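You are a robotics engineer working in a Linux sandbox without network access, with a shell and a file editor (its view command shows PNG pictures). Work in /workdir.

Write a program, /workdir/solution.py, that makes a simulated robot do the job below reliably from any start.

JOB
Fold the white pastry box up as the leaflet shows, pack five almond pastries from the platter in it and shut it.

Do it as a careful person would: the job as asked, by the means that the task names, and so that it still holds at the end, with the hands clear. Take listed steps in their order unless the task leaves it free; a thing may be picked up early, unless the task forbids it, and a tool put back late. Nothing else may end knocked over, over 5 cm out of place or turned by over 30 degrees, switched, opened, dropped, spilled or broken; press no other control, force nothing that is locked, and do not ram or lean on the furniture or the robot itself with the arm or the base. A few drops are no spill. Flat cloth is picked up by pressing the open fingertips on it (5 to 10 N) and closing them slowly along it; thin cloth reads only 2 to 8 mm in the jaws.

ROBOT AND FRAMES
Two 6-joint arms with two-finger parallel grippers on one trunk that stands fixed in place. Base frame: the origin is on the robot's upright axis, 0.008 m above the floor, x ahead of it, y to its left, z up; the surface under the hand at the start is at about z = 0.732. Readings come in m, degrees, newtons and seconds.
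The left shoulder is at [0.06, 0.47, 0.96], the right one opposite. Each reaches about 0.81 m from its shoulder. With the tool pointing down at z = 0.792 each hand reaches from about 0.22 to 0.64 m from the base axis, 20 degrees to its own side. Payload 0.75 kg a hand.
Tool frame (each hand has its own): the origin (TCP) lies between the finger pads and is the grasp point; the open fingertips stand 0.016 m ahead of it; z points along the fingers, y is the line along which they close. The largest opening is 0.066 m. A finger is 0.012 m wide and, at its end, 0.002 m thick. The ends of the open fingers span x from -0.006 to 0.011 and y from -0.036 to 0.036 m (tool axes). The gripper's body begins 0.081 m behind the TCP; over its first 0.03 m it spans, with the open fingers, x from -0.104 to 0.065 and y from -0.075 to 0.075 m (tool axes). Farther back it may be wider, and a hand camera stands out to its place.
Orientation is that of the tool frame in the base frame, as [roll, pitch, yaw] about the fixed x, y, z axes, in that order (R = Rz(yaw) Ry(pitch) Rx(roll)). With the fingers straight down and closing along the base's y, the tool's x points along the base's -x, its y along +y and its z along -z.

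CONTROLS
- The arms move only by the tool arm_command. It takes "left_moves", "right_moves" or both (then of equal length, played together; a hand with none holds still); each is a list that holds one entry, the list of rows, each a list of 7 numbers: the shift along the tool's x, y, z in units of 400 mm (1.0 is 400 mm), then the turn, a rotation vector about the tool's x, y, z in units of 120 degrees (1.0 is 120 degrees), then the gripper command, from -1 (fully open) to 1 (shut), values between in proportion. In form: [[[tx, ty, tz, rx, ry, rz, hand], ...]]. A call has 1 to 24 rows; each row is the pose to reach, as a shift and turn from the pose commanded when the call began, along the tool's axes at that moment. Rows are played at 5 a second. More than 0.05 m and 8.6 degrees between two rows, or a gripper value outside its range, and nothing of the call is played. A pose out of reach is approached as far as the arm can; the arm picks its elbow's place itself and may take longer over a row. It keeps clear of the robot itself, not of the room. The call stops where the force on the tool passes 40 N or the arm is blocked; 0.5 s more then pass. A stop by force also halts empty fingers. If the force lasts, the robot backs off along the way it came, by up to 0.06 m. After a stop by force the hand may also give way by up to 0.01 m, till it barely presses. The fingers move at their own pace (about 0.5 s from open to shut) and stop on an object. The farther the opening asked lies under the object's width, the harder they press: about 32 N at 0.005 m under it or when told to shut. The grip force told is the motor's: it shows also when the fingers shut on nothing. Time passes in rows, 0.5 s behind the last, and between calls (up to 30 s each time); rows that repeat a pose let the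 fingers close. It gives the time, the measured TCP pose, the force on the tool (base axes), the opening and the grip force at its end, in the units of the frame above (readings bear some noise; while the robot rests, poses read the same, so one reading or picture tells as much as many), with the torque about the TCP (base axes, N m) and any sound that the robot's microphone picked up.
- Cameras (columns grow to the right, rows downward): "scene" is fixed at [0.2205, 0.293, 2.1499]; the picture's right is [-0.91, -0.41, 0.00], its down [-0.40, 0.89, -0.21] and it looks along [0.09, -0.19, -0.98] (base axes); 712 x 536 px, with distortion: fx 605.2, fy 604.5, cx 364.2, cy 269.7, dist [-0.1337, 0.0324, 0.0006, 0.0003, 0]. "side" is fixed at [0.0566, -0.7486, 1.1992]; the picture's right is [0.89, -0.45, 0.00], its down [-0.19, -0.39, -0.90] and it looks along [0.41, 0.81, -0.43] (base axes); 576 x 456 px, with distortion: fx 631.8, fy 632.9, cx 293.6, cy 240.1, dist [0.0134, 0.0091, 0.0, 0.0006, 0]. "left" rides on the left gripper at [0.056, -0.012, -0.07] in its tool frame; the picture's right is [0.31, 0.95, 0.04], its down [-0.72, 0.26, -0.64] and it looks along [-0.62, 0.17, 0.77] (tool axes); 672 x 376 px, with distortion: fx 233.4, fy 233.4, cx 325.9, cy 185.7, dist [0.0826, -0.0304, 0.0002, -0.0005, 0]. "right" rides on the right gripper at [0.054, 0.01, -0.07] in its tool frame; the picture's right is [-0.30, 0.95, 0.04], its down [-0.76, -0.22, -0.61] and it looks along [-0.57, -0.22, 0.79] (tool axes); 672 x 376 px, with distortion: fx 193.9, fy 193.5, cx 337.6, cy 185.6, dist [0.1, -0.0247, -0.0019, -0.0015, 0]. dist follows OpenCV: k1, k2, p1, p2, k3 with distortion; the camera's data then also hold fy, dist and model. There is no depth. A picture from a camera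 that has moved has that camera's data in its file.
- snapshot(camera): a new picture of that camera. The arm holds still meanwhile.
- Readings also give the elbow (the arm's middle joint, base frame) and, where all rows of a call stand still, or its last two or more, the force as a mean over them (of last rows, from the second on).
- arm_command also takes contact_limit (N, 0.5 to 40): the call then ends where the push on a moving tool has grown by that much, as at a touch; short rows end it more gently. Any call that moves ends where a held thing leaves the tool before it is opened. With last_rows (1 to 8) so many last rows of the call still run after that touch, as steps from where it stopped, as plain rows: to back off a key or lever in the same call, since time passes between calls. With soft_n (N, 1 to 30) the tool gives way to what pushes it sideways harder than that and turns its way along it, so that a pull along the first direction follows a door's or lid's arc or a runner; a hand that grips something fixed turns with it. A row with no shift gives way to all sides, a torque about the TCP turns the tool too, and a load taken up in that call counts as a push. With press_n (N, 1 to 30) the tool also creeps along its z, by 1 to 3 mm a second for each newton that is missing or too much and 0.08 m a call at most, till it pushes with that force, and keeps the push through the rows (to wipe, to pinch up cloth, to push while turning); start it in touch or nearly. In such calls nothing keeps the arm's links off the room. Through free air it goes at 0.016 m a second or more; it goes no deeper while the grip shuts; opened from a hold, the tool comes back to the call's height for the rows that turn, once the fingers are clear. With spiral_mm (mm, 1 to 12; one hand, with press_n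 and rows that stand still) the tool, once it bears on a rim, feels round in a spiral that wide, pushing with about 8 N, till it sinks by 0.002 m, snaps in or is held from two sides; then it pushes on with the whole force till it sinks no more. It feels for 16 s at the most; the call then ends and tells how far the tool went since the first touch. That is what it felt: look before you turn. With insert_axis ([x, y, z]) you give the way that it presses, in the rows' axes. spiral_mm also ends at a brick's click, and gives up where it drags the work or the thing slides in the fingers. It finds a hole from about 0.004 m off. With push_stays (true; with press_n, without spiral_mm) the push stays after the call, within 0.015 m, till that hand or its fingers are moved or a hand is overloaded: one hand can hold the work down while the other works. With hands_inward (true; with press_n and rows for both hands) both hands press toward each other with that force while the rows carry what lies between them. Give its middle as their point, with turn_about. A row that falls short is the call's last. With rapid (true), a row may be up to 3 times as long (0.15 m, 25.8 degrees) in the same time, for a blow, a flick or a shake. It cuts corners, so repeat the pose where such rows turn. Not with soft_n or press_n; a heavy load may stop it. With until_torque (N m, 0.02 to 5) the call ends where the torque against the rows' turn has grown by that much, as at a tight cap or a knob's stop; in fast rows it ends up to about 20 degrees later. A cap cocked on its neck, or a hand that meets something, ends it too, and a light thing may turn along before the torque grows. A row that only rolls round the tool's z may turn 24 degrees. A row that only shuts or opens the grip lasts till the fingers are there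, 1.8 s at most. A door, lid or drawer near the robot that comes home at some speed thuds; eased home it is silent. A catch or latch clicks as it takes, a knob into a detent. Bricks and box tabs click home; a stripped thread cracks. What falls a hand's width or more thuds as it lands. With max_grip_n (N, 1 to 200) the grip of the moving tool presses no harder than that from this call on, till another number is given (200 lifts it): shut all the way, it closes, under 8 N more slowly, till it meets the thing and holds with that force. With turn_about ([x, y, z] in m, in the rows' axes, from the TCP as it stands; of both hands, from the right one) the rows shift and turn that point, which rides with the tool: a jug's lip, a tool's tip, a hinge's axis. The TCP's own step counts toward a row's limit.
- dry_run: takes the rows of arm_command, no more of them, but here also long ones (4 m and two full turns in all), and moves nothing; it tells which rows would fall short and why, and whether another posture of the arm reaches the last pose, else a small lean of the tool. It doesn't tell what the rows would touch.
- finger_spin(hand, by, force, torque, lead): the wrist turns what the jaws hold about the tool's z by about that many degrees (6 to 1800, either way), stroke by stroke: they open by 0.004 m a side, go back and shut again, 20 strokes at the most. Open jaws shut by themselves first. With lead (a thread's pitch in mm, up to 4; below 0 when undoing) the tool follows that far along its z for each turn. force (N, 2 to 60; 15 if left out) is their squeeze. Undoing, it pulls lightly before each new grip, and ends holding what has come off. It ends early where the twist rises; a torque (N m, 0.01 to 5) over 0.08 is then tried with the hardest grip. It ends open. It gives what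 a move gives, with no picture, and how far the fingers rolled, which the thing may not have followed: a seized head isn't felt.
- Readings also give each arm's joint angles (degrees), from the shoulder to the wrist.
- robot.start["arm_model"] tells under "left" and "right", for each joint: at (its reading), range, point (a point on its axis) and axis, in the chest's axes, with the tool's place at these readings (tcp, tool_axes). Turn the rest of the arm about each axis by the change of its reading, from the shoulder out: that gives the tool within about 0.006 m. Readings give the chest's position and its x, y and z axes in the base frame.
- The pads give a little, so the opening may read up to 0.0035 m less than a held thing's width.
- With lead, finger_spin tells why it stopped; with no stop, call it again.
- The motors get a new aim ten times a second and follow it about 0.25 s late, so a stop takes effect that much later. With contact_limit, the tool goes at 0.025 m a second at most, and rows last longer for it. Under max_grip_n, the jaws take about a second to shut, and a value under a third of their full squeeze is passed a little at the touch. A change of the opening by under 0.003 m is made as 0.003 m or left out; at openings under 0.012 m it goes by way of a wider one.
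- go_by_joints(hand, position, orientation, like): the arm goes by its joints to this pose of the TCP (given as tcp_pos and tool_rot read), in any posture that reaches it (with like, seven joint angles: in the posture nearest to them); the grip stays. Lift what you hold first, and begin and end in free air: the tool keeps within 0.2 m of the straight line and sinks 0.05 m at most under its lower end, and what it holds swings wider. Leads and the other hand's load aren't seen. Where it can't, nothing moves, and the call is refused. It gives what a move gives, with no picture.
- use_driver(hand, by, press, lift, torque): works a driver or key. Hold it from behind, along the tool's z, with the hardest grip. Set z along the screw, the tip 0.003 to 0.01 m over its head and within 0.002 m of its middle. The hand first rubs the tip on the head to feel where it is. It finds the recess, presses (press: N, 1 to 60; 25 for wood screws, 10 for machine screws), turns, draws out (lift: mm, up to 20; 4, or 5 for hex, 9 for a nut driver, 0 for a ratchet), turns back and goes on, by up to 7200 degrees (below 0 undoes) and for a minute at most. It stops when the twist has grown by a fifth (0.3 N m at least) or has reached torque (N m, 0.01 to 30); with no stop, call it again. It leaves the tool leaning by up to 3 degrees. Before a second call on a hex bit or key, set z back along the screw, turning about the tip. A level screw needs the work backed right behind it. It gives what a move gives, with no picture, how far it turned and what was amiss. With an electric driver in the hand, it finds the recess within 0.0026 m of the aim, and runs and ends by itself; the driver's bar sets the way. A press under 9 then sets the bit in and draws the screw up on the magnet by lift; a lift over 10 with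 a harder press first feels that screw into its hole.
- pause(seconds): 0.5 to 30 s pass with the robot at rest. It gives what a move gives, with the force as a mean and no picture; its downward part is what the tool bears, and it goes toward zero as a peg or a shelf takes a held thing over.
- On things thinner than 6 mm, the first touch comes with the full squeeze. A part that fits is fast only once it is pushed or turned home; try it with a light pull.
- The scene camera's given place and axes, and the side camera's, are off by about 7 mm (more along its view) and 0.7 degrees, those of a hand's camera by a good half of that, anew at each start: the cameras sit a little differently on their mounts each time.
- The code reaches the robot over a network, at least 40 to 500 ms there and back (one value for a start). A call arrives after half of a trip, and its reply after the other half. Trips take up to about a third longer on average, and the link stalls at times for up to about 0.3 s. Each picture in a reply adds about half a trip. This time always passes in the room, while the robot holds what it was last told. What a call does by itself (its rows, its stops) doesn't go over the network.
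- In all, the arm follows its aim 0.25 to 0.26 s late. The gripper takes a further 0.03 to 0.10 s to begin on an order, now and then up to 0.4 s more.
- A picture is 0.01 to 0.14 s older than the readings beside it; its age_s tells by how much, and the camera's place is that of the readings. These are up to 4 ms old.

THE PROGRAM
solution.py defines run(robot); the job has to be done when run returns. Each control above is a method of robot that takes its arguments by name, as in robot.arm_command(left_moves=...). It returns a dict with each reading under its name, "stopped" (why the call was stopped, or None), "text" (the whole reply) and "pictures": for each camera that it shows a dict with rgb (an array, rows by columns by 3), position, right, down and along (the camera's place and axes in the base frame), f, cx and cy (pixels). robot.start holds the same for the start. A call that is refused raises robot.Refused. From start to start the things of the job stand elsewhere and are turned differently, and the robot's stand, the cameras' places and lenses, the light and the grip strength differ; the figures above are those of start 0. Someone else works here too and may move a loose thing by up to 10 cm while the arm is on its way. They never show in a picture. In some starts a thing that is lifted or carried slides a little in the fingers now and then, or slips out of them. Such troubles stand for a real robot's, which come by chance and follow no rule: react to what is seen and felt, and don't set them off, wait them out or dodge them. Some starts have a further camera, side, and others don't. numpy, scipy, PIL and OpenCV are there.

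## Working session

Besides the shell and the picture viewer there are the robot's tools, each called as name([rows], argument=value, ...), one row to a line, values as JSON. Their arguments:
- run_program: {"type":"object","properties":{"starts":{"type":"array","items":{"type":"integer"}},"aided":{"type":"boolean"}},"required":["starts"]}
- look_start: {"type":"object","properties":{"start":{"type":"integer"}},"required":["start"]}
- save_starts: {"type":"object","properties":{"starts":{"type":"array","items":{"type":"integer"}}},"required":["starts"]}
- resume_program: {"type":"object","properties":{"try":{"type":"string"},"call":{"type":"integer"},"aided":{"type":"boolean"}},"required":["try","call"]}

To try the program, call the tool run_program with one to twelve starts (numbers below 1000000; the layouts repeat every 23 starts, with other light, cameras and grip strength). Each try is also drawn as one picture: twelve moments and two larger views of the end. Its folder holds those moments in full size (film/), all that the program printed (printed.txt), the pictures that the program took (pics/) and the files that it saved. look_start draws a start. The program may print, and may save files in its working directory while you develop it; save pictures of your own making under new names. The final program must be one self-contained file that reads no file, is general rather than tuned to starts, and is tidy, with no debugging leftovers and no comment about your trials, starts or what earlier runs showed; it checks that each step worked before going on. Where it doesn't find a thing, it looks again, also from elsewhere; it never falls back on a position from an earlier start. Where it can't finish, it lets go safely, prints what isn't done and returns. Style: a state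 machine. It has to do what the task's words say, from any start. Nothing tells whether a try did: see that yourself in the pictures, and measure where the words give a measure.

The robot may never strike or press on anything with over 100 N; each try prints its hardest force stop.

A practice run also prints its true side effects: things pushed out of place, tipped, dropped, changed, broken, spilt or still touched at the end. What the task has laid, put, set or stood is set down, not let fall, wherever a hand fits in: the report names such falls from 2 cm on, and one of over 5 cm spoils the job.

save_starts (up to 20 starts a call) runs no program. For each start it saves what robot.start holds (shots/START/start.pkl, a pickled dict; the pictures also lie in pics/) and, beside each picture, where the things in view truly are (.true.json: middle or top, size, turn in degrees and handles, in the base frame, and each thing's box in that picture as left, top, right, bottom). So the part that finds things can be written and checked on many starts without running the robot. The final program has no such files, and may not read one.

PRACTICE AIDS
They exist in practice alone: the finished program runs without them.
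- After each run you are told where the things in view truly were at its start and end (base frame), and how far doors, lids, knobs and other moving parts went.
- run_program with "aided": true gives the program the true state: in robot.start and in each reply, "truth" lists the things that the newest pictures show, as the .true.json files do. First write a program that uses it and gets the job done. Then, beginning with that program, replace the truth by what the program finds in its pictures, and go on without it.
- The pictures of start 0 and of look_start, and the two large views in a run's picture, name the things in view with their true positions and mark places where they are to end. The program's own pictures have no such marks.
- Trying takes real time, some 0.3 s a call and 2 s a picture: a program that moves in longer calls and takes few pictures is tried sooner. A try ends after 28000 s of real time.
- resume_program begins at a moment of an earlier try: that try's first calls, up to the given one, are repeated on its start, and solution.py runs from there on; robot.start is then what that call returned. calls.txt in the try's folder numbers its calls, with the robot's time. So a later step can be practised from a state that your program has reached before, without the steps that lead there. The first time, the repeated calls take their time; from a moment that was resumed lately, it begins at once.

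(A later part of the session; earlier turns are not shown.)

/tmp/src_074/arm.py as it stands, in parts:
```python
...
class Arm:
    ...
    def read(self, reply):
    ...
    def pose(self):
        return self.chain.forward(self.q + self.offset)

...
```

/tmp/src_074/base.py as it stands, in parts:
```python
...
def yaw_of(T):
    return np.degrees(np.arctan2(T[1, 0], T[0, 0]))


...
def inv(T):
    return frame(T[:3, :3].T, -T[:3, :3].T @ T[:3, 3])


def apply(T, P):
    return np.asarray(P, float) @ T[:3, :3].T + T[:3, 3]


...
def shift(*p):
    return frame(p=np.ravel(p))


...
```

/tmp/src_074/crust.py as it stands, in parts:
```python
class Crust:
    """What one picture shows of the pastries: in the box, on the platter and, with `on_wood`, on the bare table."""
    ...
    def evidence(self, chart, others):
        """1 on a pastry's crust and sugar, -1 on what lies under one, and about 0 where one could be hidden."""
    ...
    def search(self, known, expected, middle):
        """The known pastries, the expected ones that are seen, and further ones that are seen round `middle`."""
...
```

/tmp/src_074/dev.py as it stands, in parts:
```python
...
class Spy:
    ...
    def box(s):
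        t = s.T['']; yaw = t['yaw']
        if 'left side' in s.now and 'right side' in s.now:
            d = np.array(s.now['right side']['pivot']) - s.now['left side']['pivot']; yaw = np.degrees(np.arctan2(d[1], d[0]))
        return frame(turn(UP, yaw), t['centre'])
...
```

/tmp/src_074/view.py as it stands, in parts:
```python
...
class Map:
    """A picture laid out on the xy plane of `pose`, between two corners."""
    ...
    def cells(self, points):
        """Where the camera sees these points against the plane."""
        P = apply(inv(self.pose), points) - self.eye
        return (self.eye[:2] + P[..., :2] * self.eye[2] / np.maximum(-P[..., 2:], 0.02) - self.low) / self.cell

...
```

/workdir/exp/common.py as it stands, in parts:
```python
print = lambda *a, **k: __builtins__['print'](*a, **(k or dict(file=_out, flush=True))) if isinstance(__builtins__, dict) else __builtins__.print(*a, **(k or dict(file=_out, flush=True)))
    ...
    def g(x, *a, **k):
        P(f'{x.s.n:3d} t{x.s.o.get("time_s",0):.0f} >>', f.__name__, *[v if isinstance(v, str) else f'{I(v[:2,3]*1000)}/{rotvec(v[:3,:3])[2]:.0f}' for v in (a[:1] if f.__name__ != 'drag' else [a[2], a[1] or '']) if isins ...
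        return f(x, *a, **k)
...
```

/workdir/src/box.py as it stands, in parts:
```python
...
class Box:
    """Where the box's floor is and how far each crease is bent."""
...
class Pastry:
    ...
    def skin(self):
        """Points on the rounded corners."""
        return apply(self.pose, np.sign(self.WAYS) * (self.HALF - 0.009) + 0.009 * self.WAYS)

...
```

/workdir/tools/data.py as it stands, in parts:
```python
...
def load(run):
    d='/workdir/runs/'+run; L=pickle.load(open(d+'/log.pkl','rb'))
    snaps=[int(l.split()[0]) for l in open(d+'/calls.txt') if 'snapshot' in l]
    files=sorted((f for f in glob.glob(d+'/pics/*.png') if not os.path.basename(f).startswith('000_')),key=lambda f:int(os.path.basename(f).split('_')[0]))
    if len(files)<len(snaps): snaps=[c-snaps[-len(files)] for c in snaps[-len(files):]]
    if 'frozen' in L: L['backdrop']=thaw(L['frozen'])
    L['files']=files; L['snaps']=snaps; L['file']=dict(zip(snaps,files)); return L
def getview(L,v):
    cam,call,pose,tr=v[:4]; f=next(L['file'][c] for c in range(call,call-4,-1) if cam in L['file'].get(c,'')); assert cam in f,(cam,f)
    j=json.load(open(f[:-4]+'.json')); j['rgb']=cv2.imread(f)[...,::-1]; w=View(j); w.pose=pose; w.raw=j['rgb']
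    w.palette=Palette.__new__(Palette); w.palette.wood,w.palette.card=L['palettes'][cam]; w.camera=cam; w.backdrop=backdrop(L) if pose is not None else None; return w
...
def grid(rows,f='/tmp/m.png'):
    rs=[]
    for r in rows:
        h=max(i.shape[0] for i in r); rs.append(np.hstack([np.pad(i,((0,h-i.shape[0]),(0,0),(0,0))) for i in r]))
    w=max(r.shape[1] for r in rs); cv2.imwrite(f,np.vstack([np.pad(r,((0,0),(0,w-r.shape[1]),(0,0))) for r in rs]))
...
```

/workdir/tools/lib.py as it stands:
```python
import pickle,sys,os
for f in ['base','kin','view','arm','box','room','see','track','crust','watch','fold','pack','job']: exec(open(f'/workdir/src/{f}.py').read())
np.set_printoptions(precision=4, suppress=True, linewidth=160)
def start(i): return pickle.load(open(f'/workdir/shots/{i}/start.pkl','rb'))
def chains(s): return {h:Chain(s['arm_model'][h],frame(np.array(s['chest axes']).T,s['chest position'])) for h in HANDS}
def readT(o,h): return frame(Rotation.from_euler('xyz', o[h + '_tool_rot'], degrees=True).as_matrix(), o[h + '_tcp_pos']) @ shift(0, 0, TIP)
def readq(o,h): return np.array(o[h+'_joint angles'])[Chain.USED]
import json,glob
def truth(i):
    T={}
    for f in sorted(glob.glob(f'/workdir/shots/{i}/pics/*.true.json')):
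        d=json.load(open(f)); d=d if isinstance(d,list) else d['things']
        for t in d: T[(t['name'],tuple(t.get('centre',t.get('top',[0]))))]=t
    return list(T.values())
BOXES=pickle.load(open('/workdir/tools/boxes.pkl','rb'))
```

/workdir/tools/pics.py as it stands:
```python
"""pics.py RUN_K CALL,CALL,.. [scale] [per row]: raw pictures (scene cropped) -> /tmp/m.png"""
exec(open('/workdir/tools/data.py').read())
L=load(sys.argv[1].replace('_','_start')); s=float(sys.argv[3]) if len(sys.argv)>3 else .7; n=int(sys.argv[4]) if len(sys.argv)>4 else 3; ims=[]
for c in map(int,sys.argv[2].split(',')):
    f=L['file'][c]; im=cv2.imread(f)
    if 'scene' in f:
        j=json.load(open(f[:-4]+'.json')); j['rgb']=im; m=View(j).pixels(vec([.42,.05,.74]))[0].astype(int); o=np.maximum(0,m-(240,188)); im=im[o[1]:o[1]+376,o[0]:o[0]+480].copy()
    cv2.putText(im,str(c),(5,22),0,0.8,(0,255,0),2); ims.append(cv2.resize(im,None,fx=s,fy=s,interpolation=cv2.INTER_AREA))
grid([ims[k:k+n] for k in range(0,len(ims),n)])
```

View /tmp/m.png

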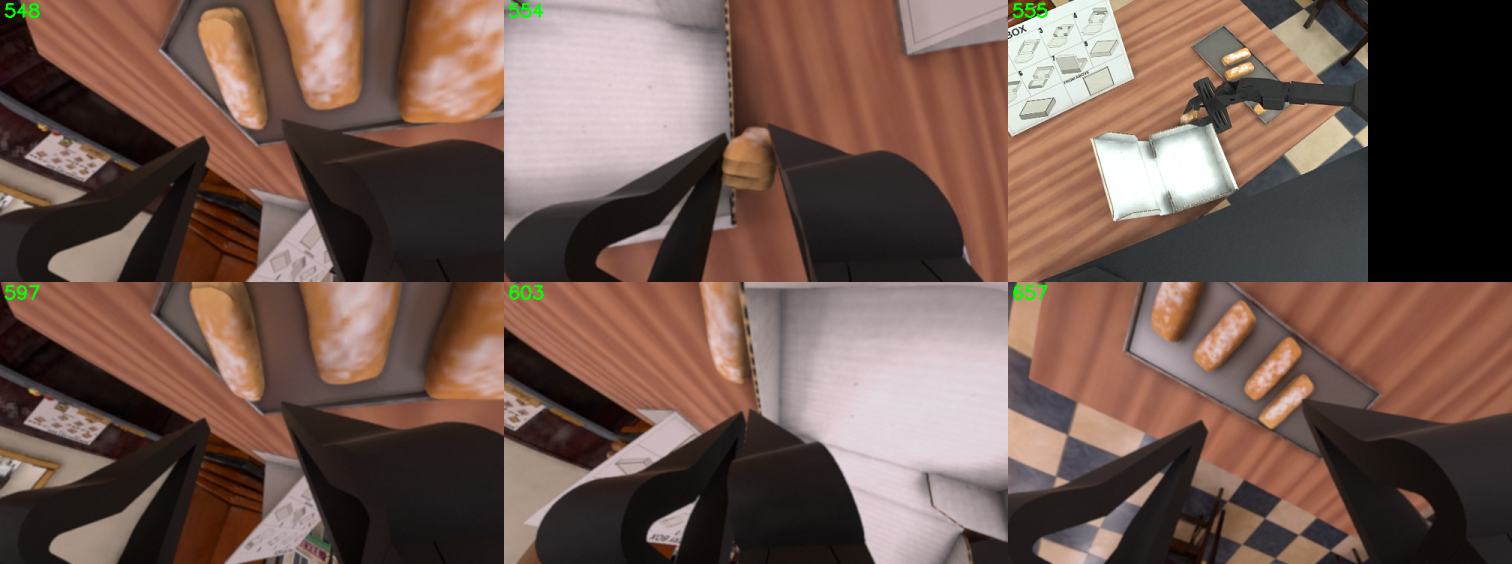

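```bash
cd /workdir && cat src/crust.py tools/pv.py tools/evalcrust.py; sed -n '/^def find_platter/,/^def find_leaflet/p' src/see.py | head -60; python3 tools/pv.py 074_91:785:0 074_91:785:2 074_112:789:0 074_112:793:0 074_112:786:1
```

```text
class Crust:
    """What one picture shows of the pastries: in the box, on the platter and, with `on_wood`, on the bare table."""

    def __init__(self, view, box, platter, on_wood=True):
        self.view, self.platter, self.on_wood = view, platter, on_wood
        self.faces, self.level = box.drawing(view.pose[:3, 3]), box.pose[2, 3] + 0.002 + Pastry.HEIGHT / 2
        charts = [Map(view, pose, 0.012 - half, half - 0.012, 0.003) for pose, half in (platter, (box.pose, vec(0.1, 0.08)))]
        hues = [np.r_[0, self.hue(chart)[chart.bright > 0.22]] for chart in charts]
        self.tints = [np.clip(np.percentile(hue, 25), -0.5, 0.6) for hue in hues]
        self.full = np.clip(max(np.percentile(hue, 97) for hue in hues), 0.9, 1.6)

    @staticmethod
    def hue(chart):
        return chart.tan / np.clip(chart.bright, 0.55, 1)

    def evidence(self, chart, others):
        """1 on a pastry's crust and sugar, -1 on what lies under one, and about 0 where one could be hidden."""
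        labels, on_table = chart.draw(self.faces), self.view.backdrop.bears(chart.points[..., :2])
        foreign = ramp(self.view.palette.foreign(chart.rgb), 0.06, 0.14) * (on_table & self.on_wood)
        on_platter = beyond(*np.moveaxis(chart.onto(self.platter[0]), -1, 0), self.platter[1]) < 0
        covered = ndimage.binary_erosion((labels > 0) | on_platter, iterations=int(0.007 / chart.cell), border_value=1)
        tint, size = np.where(on_platter, *self.tints), int(0.024 / chart.cell)
        crust = ramp((self.hue(chart) - tint) / (self.full - tint), 0.2, 0.5) * np.maximum(covered, foreign)
        light = ndimage.uniform_filter(crust * chart.bright, size) / (ndimage.uniform_filter(crust, size) + 0.01)
        found = np.maximum(crust, ndimage.grey_closing(crust, size) * ramp(chart.bright - light, -0.12, 0))
        evidence = found - (1 - found) * (labels < 2) * ramp(chart.bright, 0.15, 0.3)
        return np.where(self.cover(chart, *others), np.float32(-0.1), evidence)

    def cover(self, chart, *pastries):
        image = np.zeros(chart.tan.shape, np.float32)
        for pastry in pastries:
            cv2.fillConvexPoly(image, cv2.convexHull(np.round(16 * chart.cells(pastry.skin())).astype(np.int32)), 1, shift=4)
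        return image

    def fit(self, pastry, others, reach):
        """The pastry moved by up to `reach` to where it is seen, and how fully it is seen there."""
        pose = frame(tool_axes(UP, pastry.pose[:3, 1]), (*pastry.pose[:2, 3], self.level))
        chart = Map(self.view, pose, (-0.085, -0.055), (0.085, 0.055), 0.001)
        evidence, options = self.evidence(chart, others), []
        for yaw in range(-9, 10):
            turned = pose @ frame(turn(UP, yaw))
            stencil = cv2.blur(self.cover(chart, Pastry(turned)), (13, 5))
            score, move = chart.match(evidence, stencil, reach)
            options.append((Pastry(move @ turned), (score - abs(yaw)) / stencil.sum()))
        return max(options, key=lambda option: option[1])

    def refit(self, pastries, others=()):
        """These pastries, each where it is seen if it is, and whether it is."""
        pastries, seen = list(pastries), [False] * len(pastries)
        for reach, k in itertools.product((0.01, 0.005), range(len(pastries))):
            pastry, share = self.fit(pastries[k], [*others, *pastries[:k], *pastries[k + 1:]], reach)
            seen[k] = share > 0.45
            pastries[k] = pastry if seen[k] else pastries[k]
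        return pastries, seen

    def search(self, known, expected, middle):
        """The known pastries, the expected ones that are seen, and further ones that are seen round `middle`."""
        pastries = known + list(itertools.compress(*self.refit(expected, known)))
        chart = Map(self.view, shift(*middle[:2], self.level), (-0.27, -0.33), (0.27, 0.33), 0.0025)
        while len(pastries) < PASTRIES:
            score, pose = chart.find(self.evidence(chart, pastries), contrast(Pastry.HALF, 0.008, 1, 0.007, 0.5), 0.07, range(0, 180, 5))
            pastry, share = self.fit(Pastry(pose), pastries, 0.004)
            if score < 0.75 or share < 0.6:
                break
            pastries.append(pastry)
        return pastries[:PASTRIES]
"""pv.py RUN_K:CALL[:view] ... : views of the packing looks, found (green) and true (red) pastries -> /tmp/m.png"""
exec(open('/workdir/tools/data.py').read())
ims=[]
for a in sys.argv[1:]:
    r,c,*k=a.split(':'); L=load(r.replace('_','_start')); e=[e for e in L['log'] if e['call']<=int(c) and e['kind'] in('pastries','hover','carried')][-1]
    vs=e['views'] if not k else [e['views'][int(k[0])]]
    for v in vs:
        w=getview(L,v); im=w.raw[...,::-1].copy(); s=1; o=np.zeros(2)
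        if v[0]=='scene': m=w.pixels(((e['platter'][0]+e['fit'][0])/2)[None,:3,3])[0].astype(int); o=np.maximum(0,m-(110,125)); s=1.5; im=cv2.resize(im[o[1]:o[1]+250,o[0]:o[0]+220],None,fx=s,fy=s)
        T=[Pastry(inv(L['bias'])@frame(turn(UP,t['yaw']),t['centre'])) for t in v[3] if t['name']=='almond pastry']
        for ps,col in ((T,(0,0,255)),([Pastry(p) for p in e['pastries']],(0,255,0))):
            for p in ps: cv2.polylines(im,[cv2.convexHull(((w.pixels(p.skin())-o+.5)*s).astype(np.int32))],True,col,1)
        ims.append(im)
rows=[[]]
for im in ims:
    if sum(i.shape[1] for i in rows[-1])+im.shape[1]>1400: rows.append([])
    rows[-1].append(im)
grid(rows)
"""evalcrust.py [patch.py] RUN_K...: search from scratch in each scene view of the packing looks"""
exec(open('/workdir/tools/data.py').read())
args=sys.argv[1:]
if args[0].endswith('.py'): exec(open(args.pop(0)).read())
for r in args:
    L=load(r.replace('_','_start')); E=[e for e in L['log'] if e['kind']=='pastries'][:7]; miss=false=0; sh=[]; er=[]; em=[]
    for e in E:
        v=[v for v in e['views'] if v[0]=='scene'][-1]; w=getview(L,v); box=Box(*e['fit']); c=Crust(w,box,e['platter'])
        T=[Pastry(inv(L['bias'])@frame(turn(UP,t['yaw']),t['centre'])) for t in v[3] if t['name']=='almond pastry']
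        ps=c.search([],[],(box.pose[:3,3]+e['platter'][0][:3,3])/2)
        for t in T:
            D=min((inv(t.pose)@p.pose for p in ps),key=lambda D:np.linalg.norm(D[:2,3]),default=shift(1,1,1))
            if np.linalg.norm(D[:2,3])>.02: miss+=1; print(' ',e['call'],np.round(t.pose[:3,3],3),end='')
            else: er.append((1000*D[0,3],1000*D[1,3],(yaw_of(D)+90)%180-90))
            sh.append(c.fit(t,[o for o in T if o is not t],.005)[1])
        false+=max(0,sum(all(np.linalg.norm(t.pose[:2,3]-p.pose[:2,3])>.02 for t in T) for p in ps)-(5-len(T)))
        if e is E[0]:
            j=Packer.__new__(Packer); j.box=box; em=[c.fit(s,[],.01)[1] for s in j.slots()]
    print(r,'miss',miss,'false',false,'share %.2f %.2f'%(min(sh),np.median(sh)),'empty %.2f'%max(em),'err',np.abs(er).max(0).round())
def find_platter(view, table):
    """The platter's frame and half size, or None."""
    chart = Map(view, shift(0, 0, table + 0.006), (0.15, -0.6), (0.85, 0.3), 0.003)
    foreign, options = np.maximum(1 - ramp(chart.tan, 0.2, 0.8), ramp(view.palette.foreign(chart.rgb), 0.1, 0.25)), []
    foreign -= ndimage.grey_opening(chart.card * ramp(chart.bright, 0.6, 0.8), 5) / 2
    for half in np.outer(np.linspace(0.91, 1.12, 8), (0.165, 0.073)):
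        options.append((*chart.find(foreign, contrast(half, 0, 0.015, 0.012), 0.21, range(0, 180, 2)), half))
    score, pose, half = max(options, key=lambda option: option[0])
    return (pose, half) if score > 0.3 else None


def find_leaflet(view, box):
```

View /tmp/m.png

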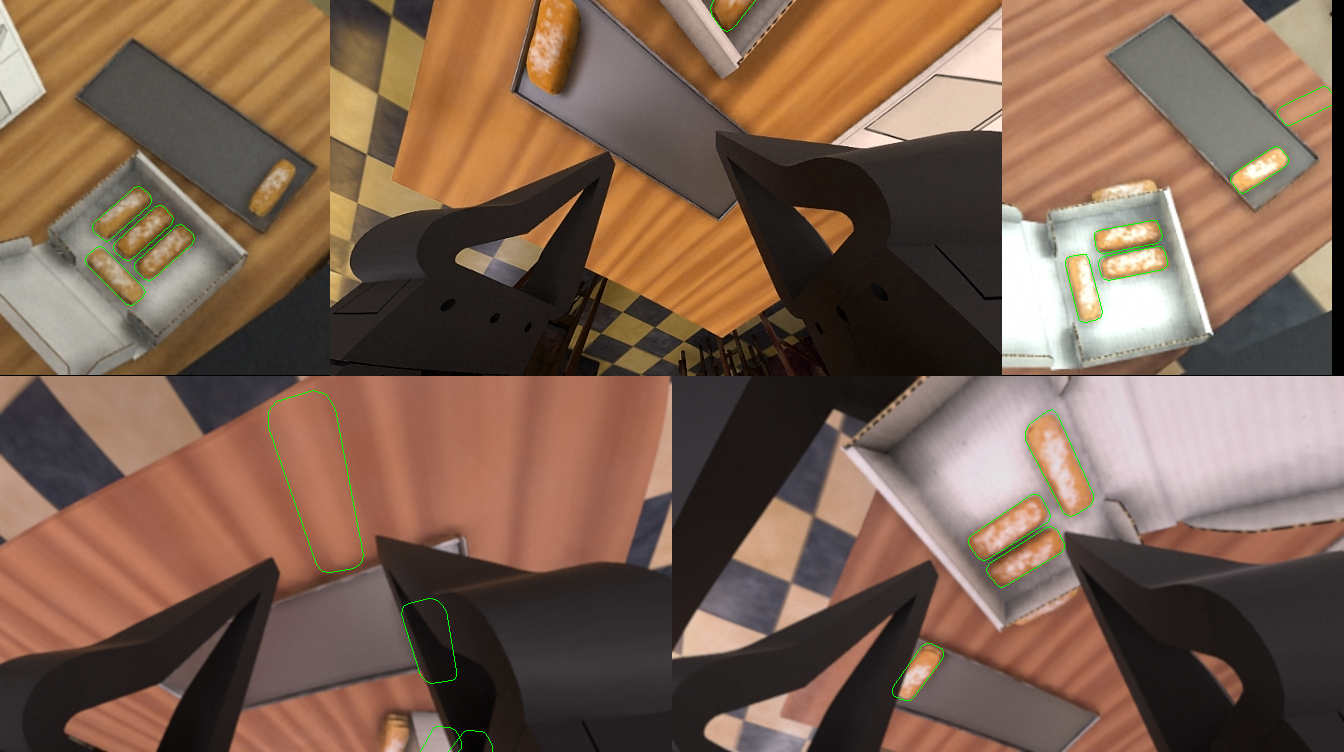

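```bash
cd /workdir && cat > /tmp/t2.py <<'EOF'
exec(open('/workdir/tools/data.py').read())
for d in sorted(glob.glob('runs/07[14]_*')+glob.glob('runs/069_*')):
    if not os.path.exists(d+'/log.pkl'): continue
    L=pickle.load(open(d+'/log.pkl','rb')); P0=L['log'][0]['platter']; out=[]
    for e in L['log']:
        if e['kind']=='pastries':
            D=inv(P0[0])@e['platter'][0]; t=(round(D[0,3]*1000),round(D[1,3]*1000),round((yaw_of(D)+90)%180-90),round(1000*(e['platter'][1][0]-P0[1][0])))
            if max(map(abs,t))>7 and t not in out: out.append(t)
    if out: print(d[5:],round(1000*P0[1][0]),out[:5])
EOF
python3 /tmp/t2.py; sed -n '/^class Palette/,$p' src/view.py; sed -n '/^def contrast/,/^def find_platter/p' src/see.py;  sed -n '/^class Backdrop/,$p' src/see.py
```

```text
069_start21 185 [(31, -1, 0, 0)]
071_start55 160 [(13, 1, 0, 5), (40, 1, 0, 5)]
071_start57 175 [(-43, -1, 0, 0)]
074_start80 170 [(-34, 0, 0, 0)]
class Palette:
    """How a camera shows the white card and the wooden table."""

    def __init__(self, colours):
        colours = colours.reshape(-1, 3)
        colours = colours[colours[:, 0] > 0.4 * np.percentile(colours[:, 0], 98)]
        tint = colours[:, 2] / colours[:, 0]
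        split = np.percentile(tint, (3, 97)).mean()
        for _ in range(10):
            split = (tint[tint < split].mean() + tint[tint > split].mean()) / 2
        pale = colours[tint > split]
        self.wood = np.median(colours[tint < split], axis=0)
        self.card = np.median(pale[pale[:, 0] >= np.median(pale[:, 0])], axis=0)

    def white(self, rgb):
        """1 on well-lit card, 0 on wood and on black."""
        mix = vec(-self.wood[2] / self.wood[0], 0, 1)
        return (rgb @ mix / (self.card @ mix)).astype(np.float32)

    def tan(self, rgb):
        """1 on wood, more on crust, 0 on anything colourless."""
        mix = vec(0.5, 0.5, -1) / self.card
        return (rgb @ mix / (self.wood @ mix)).astype(np.float32)

    def bright(self, rgb):
        return rgb[..., 0] / self.card[0]

    def foreign(self, rgb):
        """How far a colour lies from that of wood in light or shade."""
        shade = np.minimum(1.08, rgb @ self.wood / (self.wood @ self.wood))
        return np.linalg.norm(rgb - self.wood * shade[..., None], axis=-1) / np.linalg.norm(self.wood)

    def grey(self, rgb):
        """1 on anything colourless, 0 on wood."""
        return self.white(rgb) / np.maximum(self.bright(rgb), 0.05)


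class Map:
    """A picture laid out on the xy plane of `pose`, between two corners."""

    def __init__(self, view, pose, low, high, cell=0.002):
        self.pose, self.low, self.cell = pose, vec(*low), cell
        self.eye = apply(inv(pose), view.pose[:3, 3])
        x, y = np.meshgrid(np.arange(low[0], high[0], cell), np.arange(low[1], high[1], cell))
        self.points = apply(pose, np.stack([x, y, 0 * x], -1))
        self.rgb = view.colours(view.pixels(self.points))
        if view.palette:
            self.white, self.bright = view.palette.white(self.rgb), view.palette.bright(self.rgb)
            self.tan, grey = view.palette.tan(self.rgb), ramp(view.palette.grey(self.rgb), 0.3, 0.7)
            self.card = grey * ramp(self.bright, 0.3, 0.5)
            self.wood = (1 - grey) * ramp(self.bright, 0.15, 0.3)
            self.plain = view.backdrop(self) if view.backdrop else np.ones(grey.shape, bool)

    def cells(self, points):
        """Where the camera sees these points against the plane."""
        P = apply(inv(self.pose), points) - self.eye
        return (self.eye[:2] + P[..., :2] * self.eye[2] / np.maximum(-P[..., 2:], 0.02) - self.low) / self.cell

    def onto(self, pose):
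        """Where the lines of sight meet the xy plane of another frame; far off if they don't."""
        eye = apply(inv(pose) @ self.pose, self.eye)
        rays = apply(inv(pose), self.points) - eye
        return eye[:2] + rays[..., :2] / np.maximum(-rays[..., 2:] / eye[2], 1e-3)

    def draw(self, faces):
        """An image of the labels of (label, corners) faces, the later ones on top."""
        image = np.zeros(self.rgb.shape[:2], np.uint8)
        for label, corners in faces:
            cv2.fillPoly(image, [np.round(16 * self.cells(corners)).astype(np.int32)], label, shift=4)
        return image

    def find(self, evidence, weights, size, yaws):
        """The best score and pose of a stencil `weights(x, y)` that reaches `size` from its middle."""
        n = int(size / self.cell)
        x, y = np.meshgrid(*[np.arange(-n, n + 1) * self.cell] * 2)
        options = []
        for yaw in yaws:
            stencil = weights(x * cos(yaw) + y * sin(yaw), y * cos(yaw) - x * sin(yaw)).astype(np.float32)
            _, best, _, at = cv2.minMaxLoc(cv2.filter2D(evidence, -1, stencil, borderType=cv2.BORDER_REPLICATE))
            options.append((best, frame(self.pose[:3, :3] @ turn(UP, yaw), self.points[at[::-1]])))
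        return max(options, key=lambda option: option[0])

    def match(self, evidence, stencil, reach):
        """The best sum of the evidence under a stencil that is shifted by up to `reach`, and that shift."""
        n = int(reach / self.cell)
        sums = cv2.matchTemplate(cv2.copyMakeBorder(evidence, n, n, n, n, cv2.BORDER_CONSTANT), stencil, cv2.TM_CCORR)
        _, best, _, at = cv2.minMaxLoc(sums)
        return best, shift(self.pose[:3, :2] @ (vec(*at) - n) * self.cell)
def contrast(half, corner, inner, outer, part=1.0):
    """A stencil: the mean of a band inside a rectangle's edge less a part of that of a band outside it."""
    def weights(x, y):
        d = beyond(x, y, half, corner)
        inside, outside = ramp(-d, 0, 0.002) * (d > -inner), ramp(d, 0, 0.002) * ramp(outer - d, 0, 0.002)
        return inside / inside.sum() - part * outside / outside.sum()
    return weights


def find_platter(view, table):
class Backdrop:
    """The table's top. Where bare wood lies behind the box, whatever is white must be the box."""

    def __init__(self, view, blank, things):
        chart = Map(view, shift(0, 0, blank.pose[2, 3]), (0.1, -0.7), (1.0, 1.0), 0.004)
        shade = chart.rgb / view.palette.wood
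        parts, _ = ndimage.label(ndimage.binary_opening((np.ptp(shade, axis=-1) < 0.16 * shade[..., 0]) & (shade[..., 0] > 0.6), iterations=3))
        sizes = np.bincount(parts.ravel(), minlength=2)[1:]
        wood = np.isin(parts, 1 + np.flatnonzero(sizes >= 0.08 * sizes.max()))
        corners = np.vstack([np.argwhere(wood)[:, ::-1], chart.cells(apply(blank.pose, PANELS["floor"].outline))])
        self.chart, self.things = chart, things
        self.top = cv2.fillConvexPoly(np.zeros(parts.shape, np.uint8), cv2.convexHull(corners.astype(np.int32)), 1)
        panels = chart.draw(blank.drawing(view.pose[:3, 3]))
        foreign = self(chart) & ~ndimage.binary_dilation(panels, iterations=2) & (np.ptp(shade, axis=-1) > 0.3 * shade[..., 0])
        self.trim(1.0 * wood + 3 * (panels == 1) - 3 * foreign)

    def trim(self, evidence):
        """Cut the top off along the straight near edge that leaves out the most evidence against it."""
        cuts = []
        for yaw in range(-30, 31):
            depth = ((self.chart.points @ turn(UP, yaw)[:, 0] + 1) / self.chart.cell).astype(int)
            sums = np.bincount(depth.ravel(), evidence.ravel()).cumsum()
            cuts.append((sums.min(), depth > sums.argmin()))
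        self.top *= min(cuts, key=lambda cut: cut[0])[1]

    def bears(self, points):
        """Which of these (x, y) lie on the table."""
        return sample(self.top, (points - self.chart.low) / self.chart.cell) > 0

    def __call__(self, chart):
        plain = self.bears(chart.onto(self.chart.pose))
        for undo, low, high in self.things:
            axes = [0, 1, 2] if undo[2, 2] > 0.99 else [1, 2, 0]
            at = chart.onto(inv(undo) @ frame(np.eye(3)[:, axes]))
            plain &= ((at < low[axes[:2]] - 0.004) | (at > high[axes[:2]] + 0.004)).any(-1)
        return plain
```

```bash
cd /workdir && cat > tools/ev.py <<'EOF'
"""ev.py RUN_K:CALL:view ...: chart and pastry evidence, platter outline"""
exec(open('/workdir/tools/data.py').read())
ims=[]
for a in sys.argv[1:]:
    r,c,k=a.split(':'); L=load(r.replace('_','_start')); e=[e for e in L['log'] if e['call']<=int(c) and e['kind'] in('pastries','hover')][-1]
    w=getview(L,e['views'][int(k)]); box=Box(*e['fit']); c=Crust(w,box,e['platter']); mid=(box.pose[:3,3]+e['platter'][0][:3,3])/2
    chart=Map(w,shift(*mid[:2],c.level),(-.22,-.3),(.22,.24),.002); ev=c.evidence(chart,[])
    im=np.clip(chart.rgb,0,255).astype(np.uint8)[...,::-1].copy(); pose,half=e['platter']
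    cv2.polylines(im,[chart.cells(apply(pose,[(*half*s,0) for s in ((1,1),(1,-1),(-1,-1),(-1,1))])).astype(np.int32)],True,(0,255,0))
    for p in c.search([],[],mid): cv2.polylines(im,[cv2.convexHull(chart.cells(p.skin()).astype(np.int32))],True,(255,0,0))
    print(a,np.round(c.tints,2),round(c.full,2))
    ims.append(np.hstack([im,np.dstack([(127*(ev+1)).astype(np.uint8)]*3)])[::-1])
grid([ims[k:k+3] for k in range(0,len(ims),3)])
EOF
python3 tools/ev.py 074_91:785:0 074_91:785:2 074_112:789:0 074_112:793:0 074_112:786:1
```

```text
074_91:785:0 [0.01 0.05] 1.47
074_91:785:2 [-0.18  0.03] 1.58
074_112:789:0 [0.29 0.03] 1.6
074_112:793:0 [0.32 0.21] 0.9
074_112:786:1 [ 0.31 -0.02] 1.6
```

View /tmp/m.png

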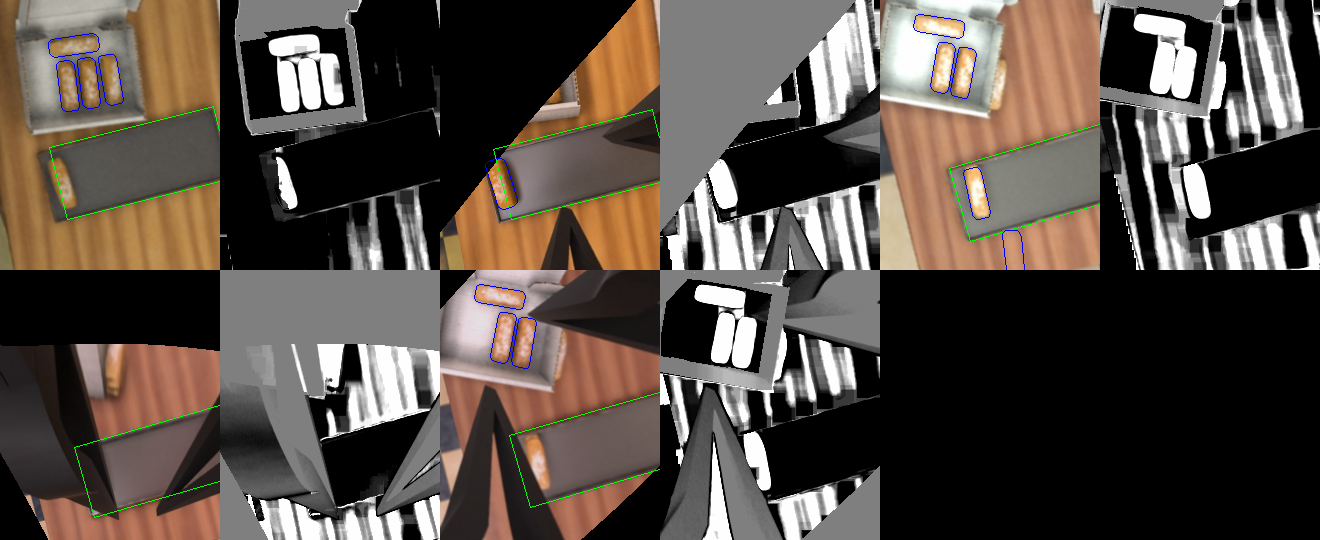

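```bash
cd /workdir && grep -E "nw=|fw=|flap=" runs/074_start76/out.txt | cut -c1-90 | head -12; awk '/shut_lid/{f=1} f' runs/074_start76/out.txt | grep -v "   !" | cut -c1-125 | head -50
```

```text
405 see m0.008 B411,115 16 flap=1 nbe=94
416 see m0.009 B410,96 10 flap=12 nbe=100 fw=79
428 see m0.009 B408,104 6 flap=-1 nw=78 fs=88
444 see m0.009 B406,109 8 flap=51 nbe=92 fs=92
456 see m0.009 B405,109 8 nw=92
468 see m0.007 B401,108 7 fw=90
561 see m0.018 B422,58 0 flap=44 nbe=90
650 see m0.018 B421,57 0 back=37 lid=14 nw=90
678 see m0.021 B422,57 0 flap=50
741 see m0.038 B437,58 3 lid=32 flap=44
776 see m0.040 B442,50 3 lid=64 flap=61 fbe=80 fw=96
798 see m0.032 B456,37 3 back=59 lid=50 flap=53 ns=100 fbe=84
712 t1727 >> shut_lid
720 half l-42,38,89 e3,0,4 F-6,7,7 g40/0 r-44,-99,35 e1,0,-2 F-7,-7,5 g40/0  
While shutting the box: the box has been moved
While shutting the box: stopped (right hand): the held thing left the tool; the commanded pose is now the measured one
741 see m0.038 B437,58 3 lid=32 flap=44
741 t1791 >> shut_lid
748 half l-43,37,87 e2,-1,2 F-5,6,6 g40/0 r-44,-99,35 e1,-1,-1 F-5,-5,4 g40/0  
753 taken l-43,37,86 e2,-1,1 F-6,5,4 g40/0 r-46,-68,108 e-1,-2,-4 F1,2,4 g46/1  
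754 backed l-45,99,35 e0,1,0 F-6,5,6 g40/0 r-46,-68,107 e-1,-2,-5 F-1,-2,4 g46/0  
755 tuck 66 62 r-46,-67,102 e-1,-3,-6 F5,12,-3 g43/0  
756 tuck 68 80 r-48,-63,95 e-3,0,-5 F4,9,-3 g41/2  
757 tuck 70 95 r-46,-63,89 e-1,-1,-4 F3,2,-3 g36/3  
758 tuck 73 102 r-44,-64,85 e1,-2,0 F0,-10,7 g35/4  
759 tuck 76 102 r-43,-66,78 e2,-2,1 F1,-11,9 g35/4  
760 tuck 79 100 r-43,-67,73 e2,-1,4 F0,-8,10 g34/2  
761 off r-48,-87,63 e-3,-1,-3 F-4,-9,3 g50/0  
762 down r-48,-88,53 e-3,-1,-2 F-1,-1,7 g50/0  
763 down l-42,98,34 e3,-1,-1 F-2,4,2 g40/0 r-46,-86,51 e-1,1,6 F-5,-4,14 g50/0  
766 left off  
776 see m0.040 B442,50 3 lid=64 flap=61 fbe=80 fw=96
776 t1888 >> shut_lid
While shutting the box: stopped in row 21 (left hand): the force on the tool passed its limit at 40 N (the readings are from 
798 see m0.032 B456,37 3 back=59 lid=50 flap=53 ns=100 fbe=84
798 t1935 >> shut_lid
While shutting the box: stopped in row 18 (left hand): the force on the tool passed its limit at 40 N (the readings are from 
818 see m0.030 B471,23 3
818 t1976 >> shut_lid
While shutting the box: stopped in row 19 (left hand): the force on the tool passed its limit at 40 N (the readings are from 
837 see m0.061 B486,10 2
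837 t2017 >> shut_lid
While shutting the box: stopped in row 20 (left hand): the force on the tool passed its limit at 40 N (the readings are from 
856 see m0.128 B486,10 2
While shutting the box: the box doesn't look as it should
871 see m0.130 B502,-4 2
While shutting the box: the box doesn't look as it should
886 see m0.124 B502,-4 2
While shutting the box: the box doesn't look as it should
Not done: shutting the box
```

```bash
cd /workdir && sed -n '720,742p' runs/074_start76/calls.txt | awk '{printf "%s:%s ",$1,substr($4,1,4)}'; echo; python3 tools/pics.py 074_76 724,739,740,741,775,776 0.72 3 2>&1 | tail -1
```

```text
720:arm_ 721:arm_ 722:go_b 723:go_b 724:snap 725:go_b 726:go_b 727:go_b 728:go_b 729:go_b 730:go_b 731:snap 732:go_b 733:go_b 734:go_b 735:go_b 736:go_b 737:go_b 738:arm_ 739:snap 740:snap 741:snap 742:go_b 
```

View /tmp/m.png

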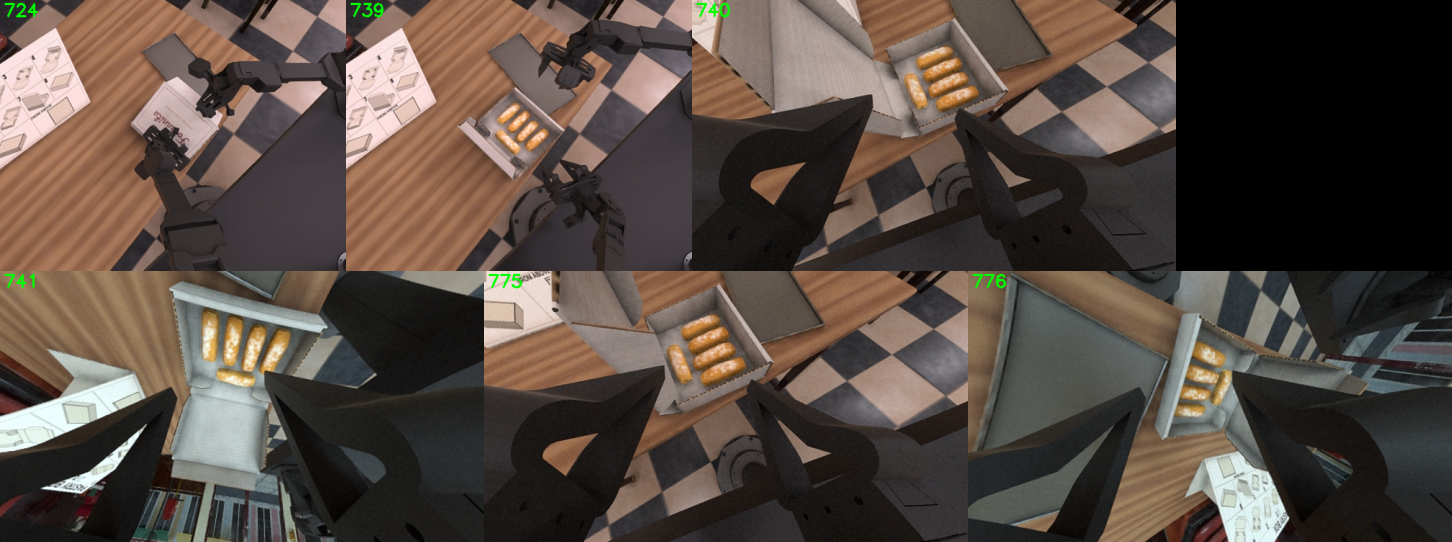

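```bash
cd /workdir && python3 - <<'EOF'
import glob,re
for d in sorted(glob.glob('runs/069_*')+glob.glob('runs/07[14]_*')):
    t=open(d+'/out.txt').read()
    for part in t.split('>> shut_lid')[1:]:
        o=[]
        for tag in ('half l','backed l','tuck 73 102 r','tuck 76 102 r','tuck 79 100 r'):
            m=re.search(tag+r'\S+ e(-?\d+),(-?\d+),(-?\d+) F\S+?,(-?\d+),(-?\d+) g(\d+)',part)
            if m: o.append(f"{m[2]},{m[3]}"+(f"/{m[4]}" if '76' in tag else ''))
        m=re.search(r'down l.* r\S+ e\S+?,\S+?,(-?\d+)',part); s=re.search(r'see m(\S+) B(\d+)',part)
        if o: print(d[5:].replace('start',''),*o,'|',m and m[1],s and s[2])
EOF
awk '/shut_lid/{f=1} f' runs/074_start76/out.txt | grep "   !" | cut -c1-60;  python3 tools/pics.py 074_76 796,797,798 0.72 3 2>&1 | tail -1
```

```text
069_12 1,3 2,0 3,-1 4,1/-2 4,0 | -4 370
069_13 2,14 | None 367
069_13 -1,15 | None 390
069_13 -1,14 | None 406
069_13 -3,15 | None 419
069_13 -3,15 | None 436
069_13 -1,14 | None 454
069_13 -1,14 | None 464
069_13 0,15 | None 474
069_13 0,14 | None 484
069_13 0,15 | None 492
069_13 0,14 | None 499
069_14 -1,3 2,1 1,-4 4,3/-2 3,1 | -2 340
069_15 1,2 0,-1 2,-5 3,0/-4 2,0 | -2 380
069_16 -1,2 1,-1 1,-3 3,1/-3 3,0 | -2 365
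069_17 1,2 1,0 1,-2 3,1/-4 3,2 | -3 349
069_18 -1,3 2,0 2,-3 4,2/-3 3,0 | -2 357
069_21 -1,3 0,1 2,-2 3,1/-2 2,0 | -3 354
071_36 0,2 1,0 3,-1 3,0/-4 3,0 | -4 378
071_42 0,3 1,0 1,-4 4,2/-3 3,2 | -1 366
071_45 1,3 2,0 3,0 4,2/-2 3,1 | -2 364
071_46 0,2 1,-1 2,-1 3,1/-2 3,0 | -2 389
071_47 0,2 2,0 1,-3 2,0/-4 1,0 | -3 366
071_49 0,1 2,0 3,1 4,3/-2 4,2 | -2 362
071_51 1,2 2,-2 2,-2 3,2/-3 2,1 | -3 354
071_55 1,1 1,-1 2,-3 3,1/-2 3,0 | -2 365
071_56 0,1 1,-1 1,-4 4,2/-2 3,1 | -1 382
071_57 1,2 1,0 1,-4 3,0/-2 3,0 | -1 337
074_111 0,2 2,0 4,0 4,2/-3 3,2 | -1 362
074_71 0,2 1,0 1,-3 2,0/-4 2,0 | -3 358
074_73 0,3 3,0 1,-3 3,1/-3 2,0 | -4 370
074_75 -1,1 0,-2 2,-1 2,4/-3 2,2 | -2 377
074_76 0,4 | None 437
074_76 -1,2 1,0 -2,0 -2,1/-11 -1,4 | 6 442
074_77 0,2 1,-1 2,-4 3,2/-1 2,1 | -3 360
074_80 0,1 1,0 0,-5 3,-1/-4 3,-1 | -2 361
074_81 0,3 2,1 2,-4 4,2/-2 3,2 | -3 363
074_82 1,1 1,0 2,-1 3,2/-2 3,1 | -4 355
074_83 -1,3 1,0 2,-2 3,3/-2 3,0 | -2 340
   ! 725 stopped (right hand): the held thing left the tool;
   ! 783 stopped in row 21 (left hand): the force on the too
   ! 804 stopped in row 18 (left hand): the force on the too
   ! 824 stopped in row 19 (left hand): the force on the too
   ! 843 stopped in row 20 (left hand): the force on the too
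```

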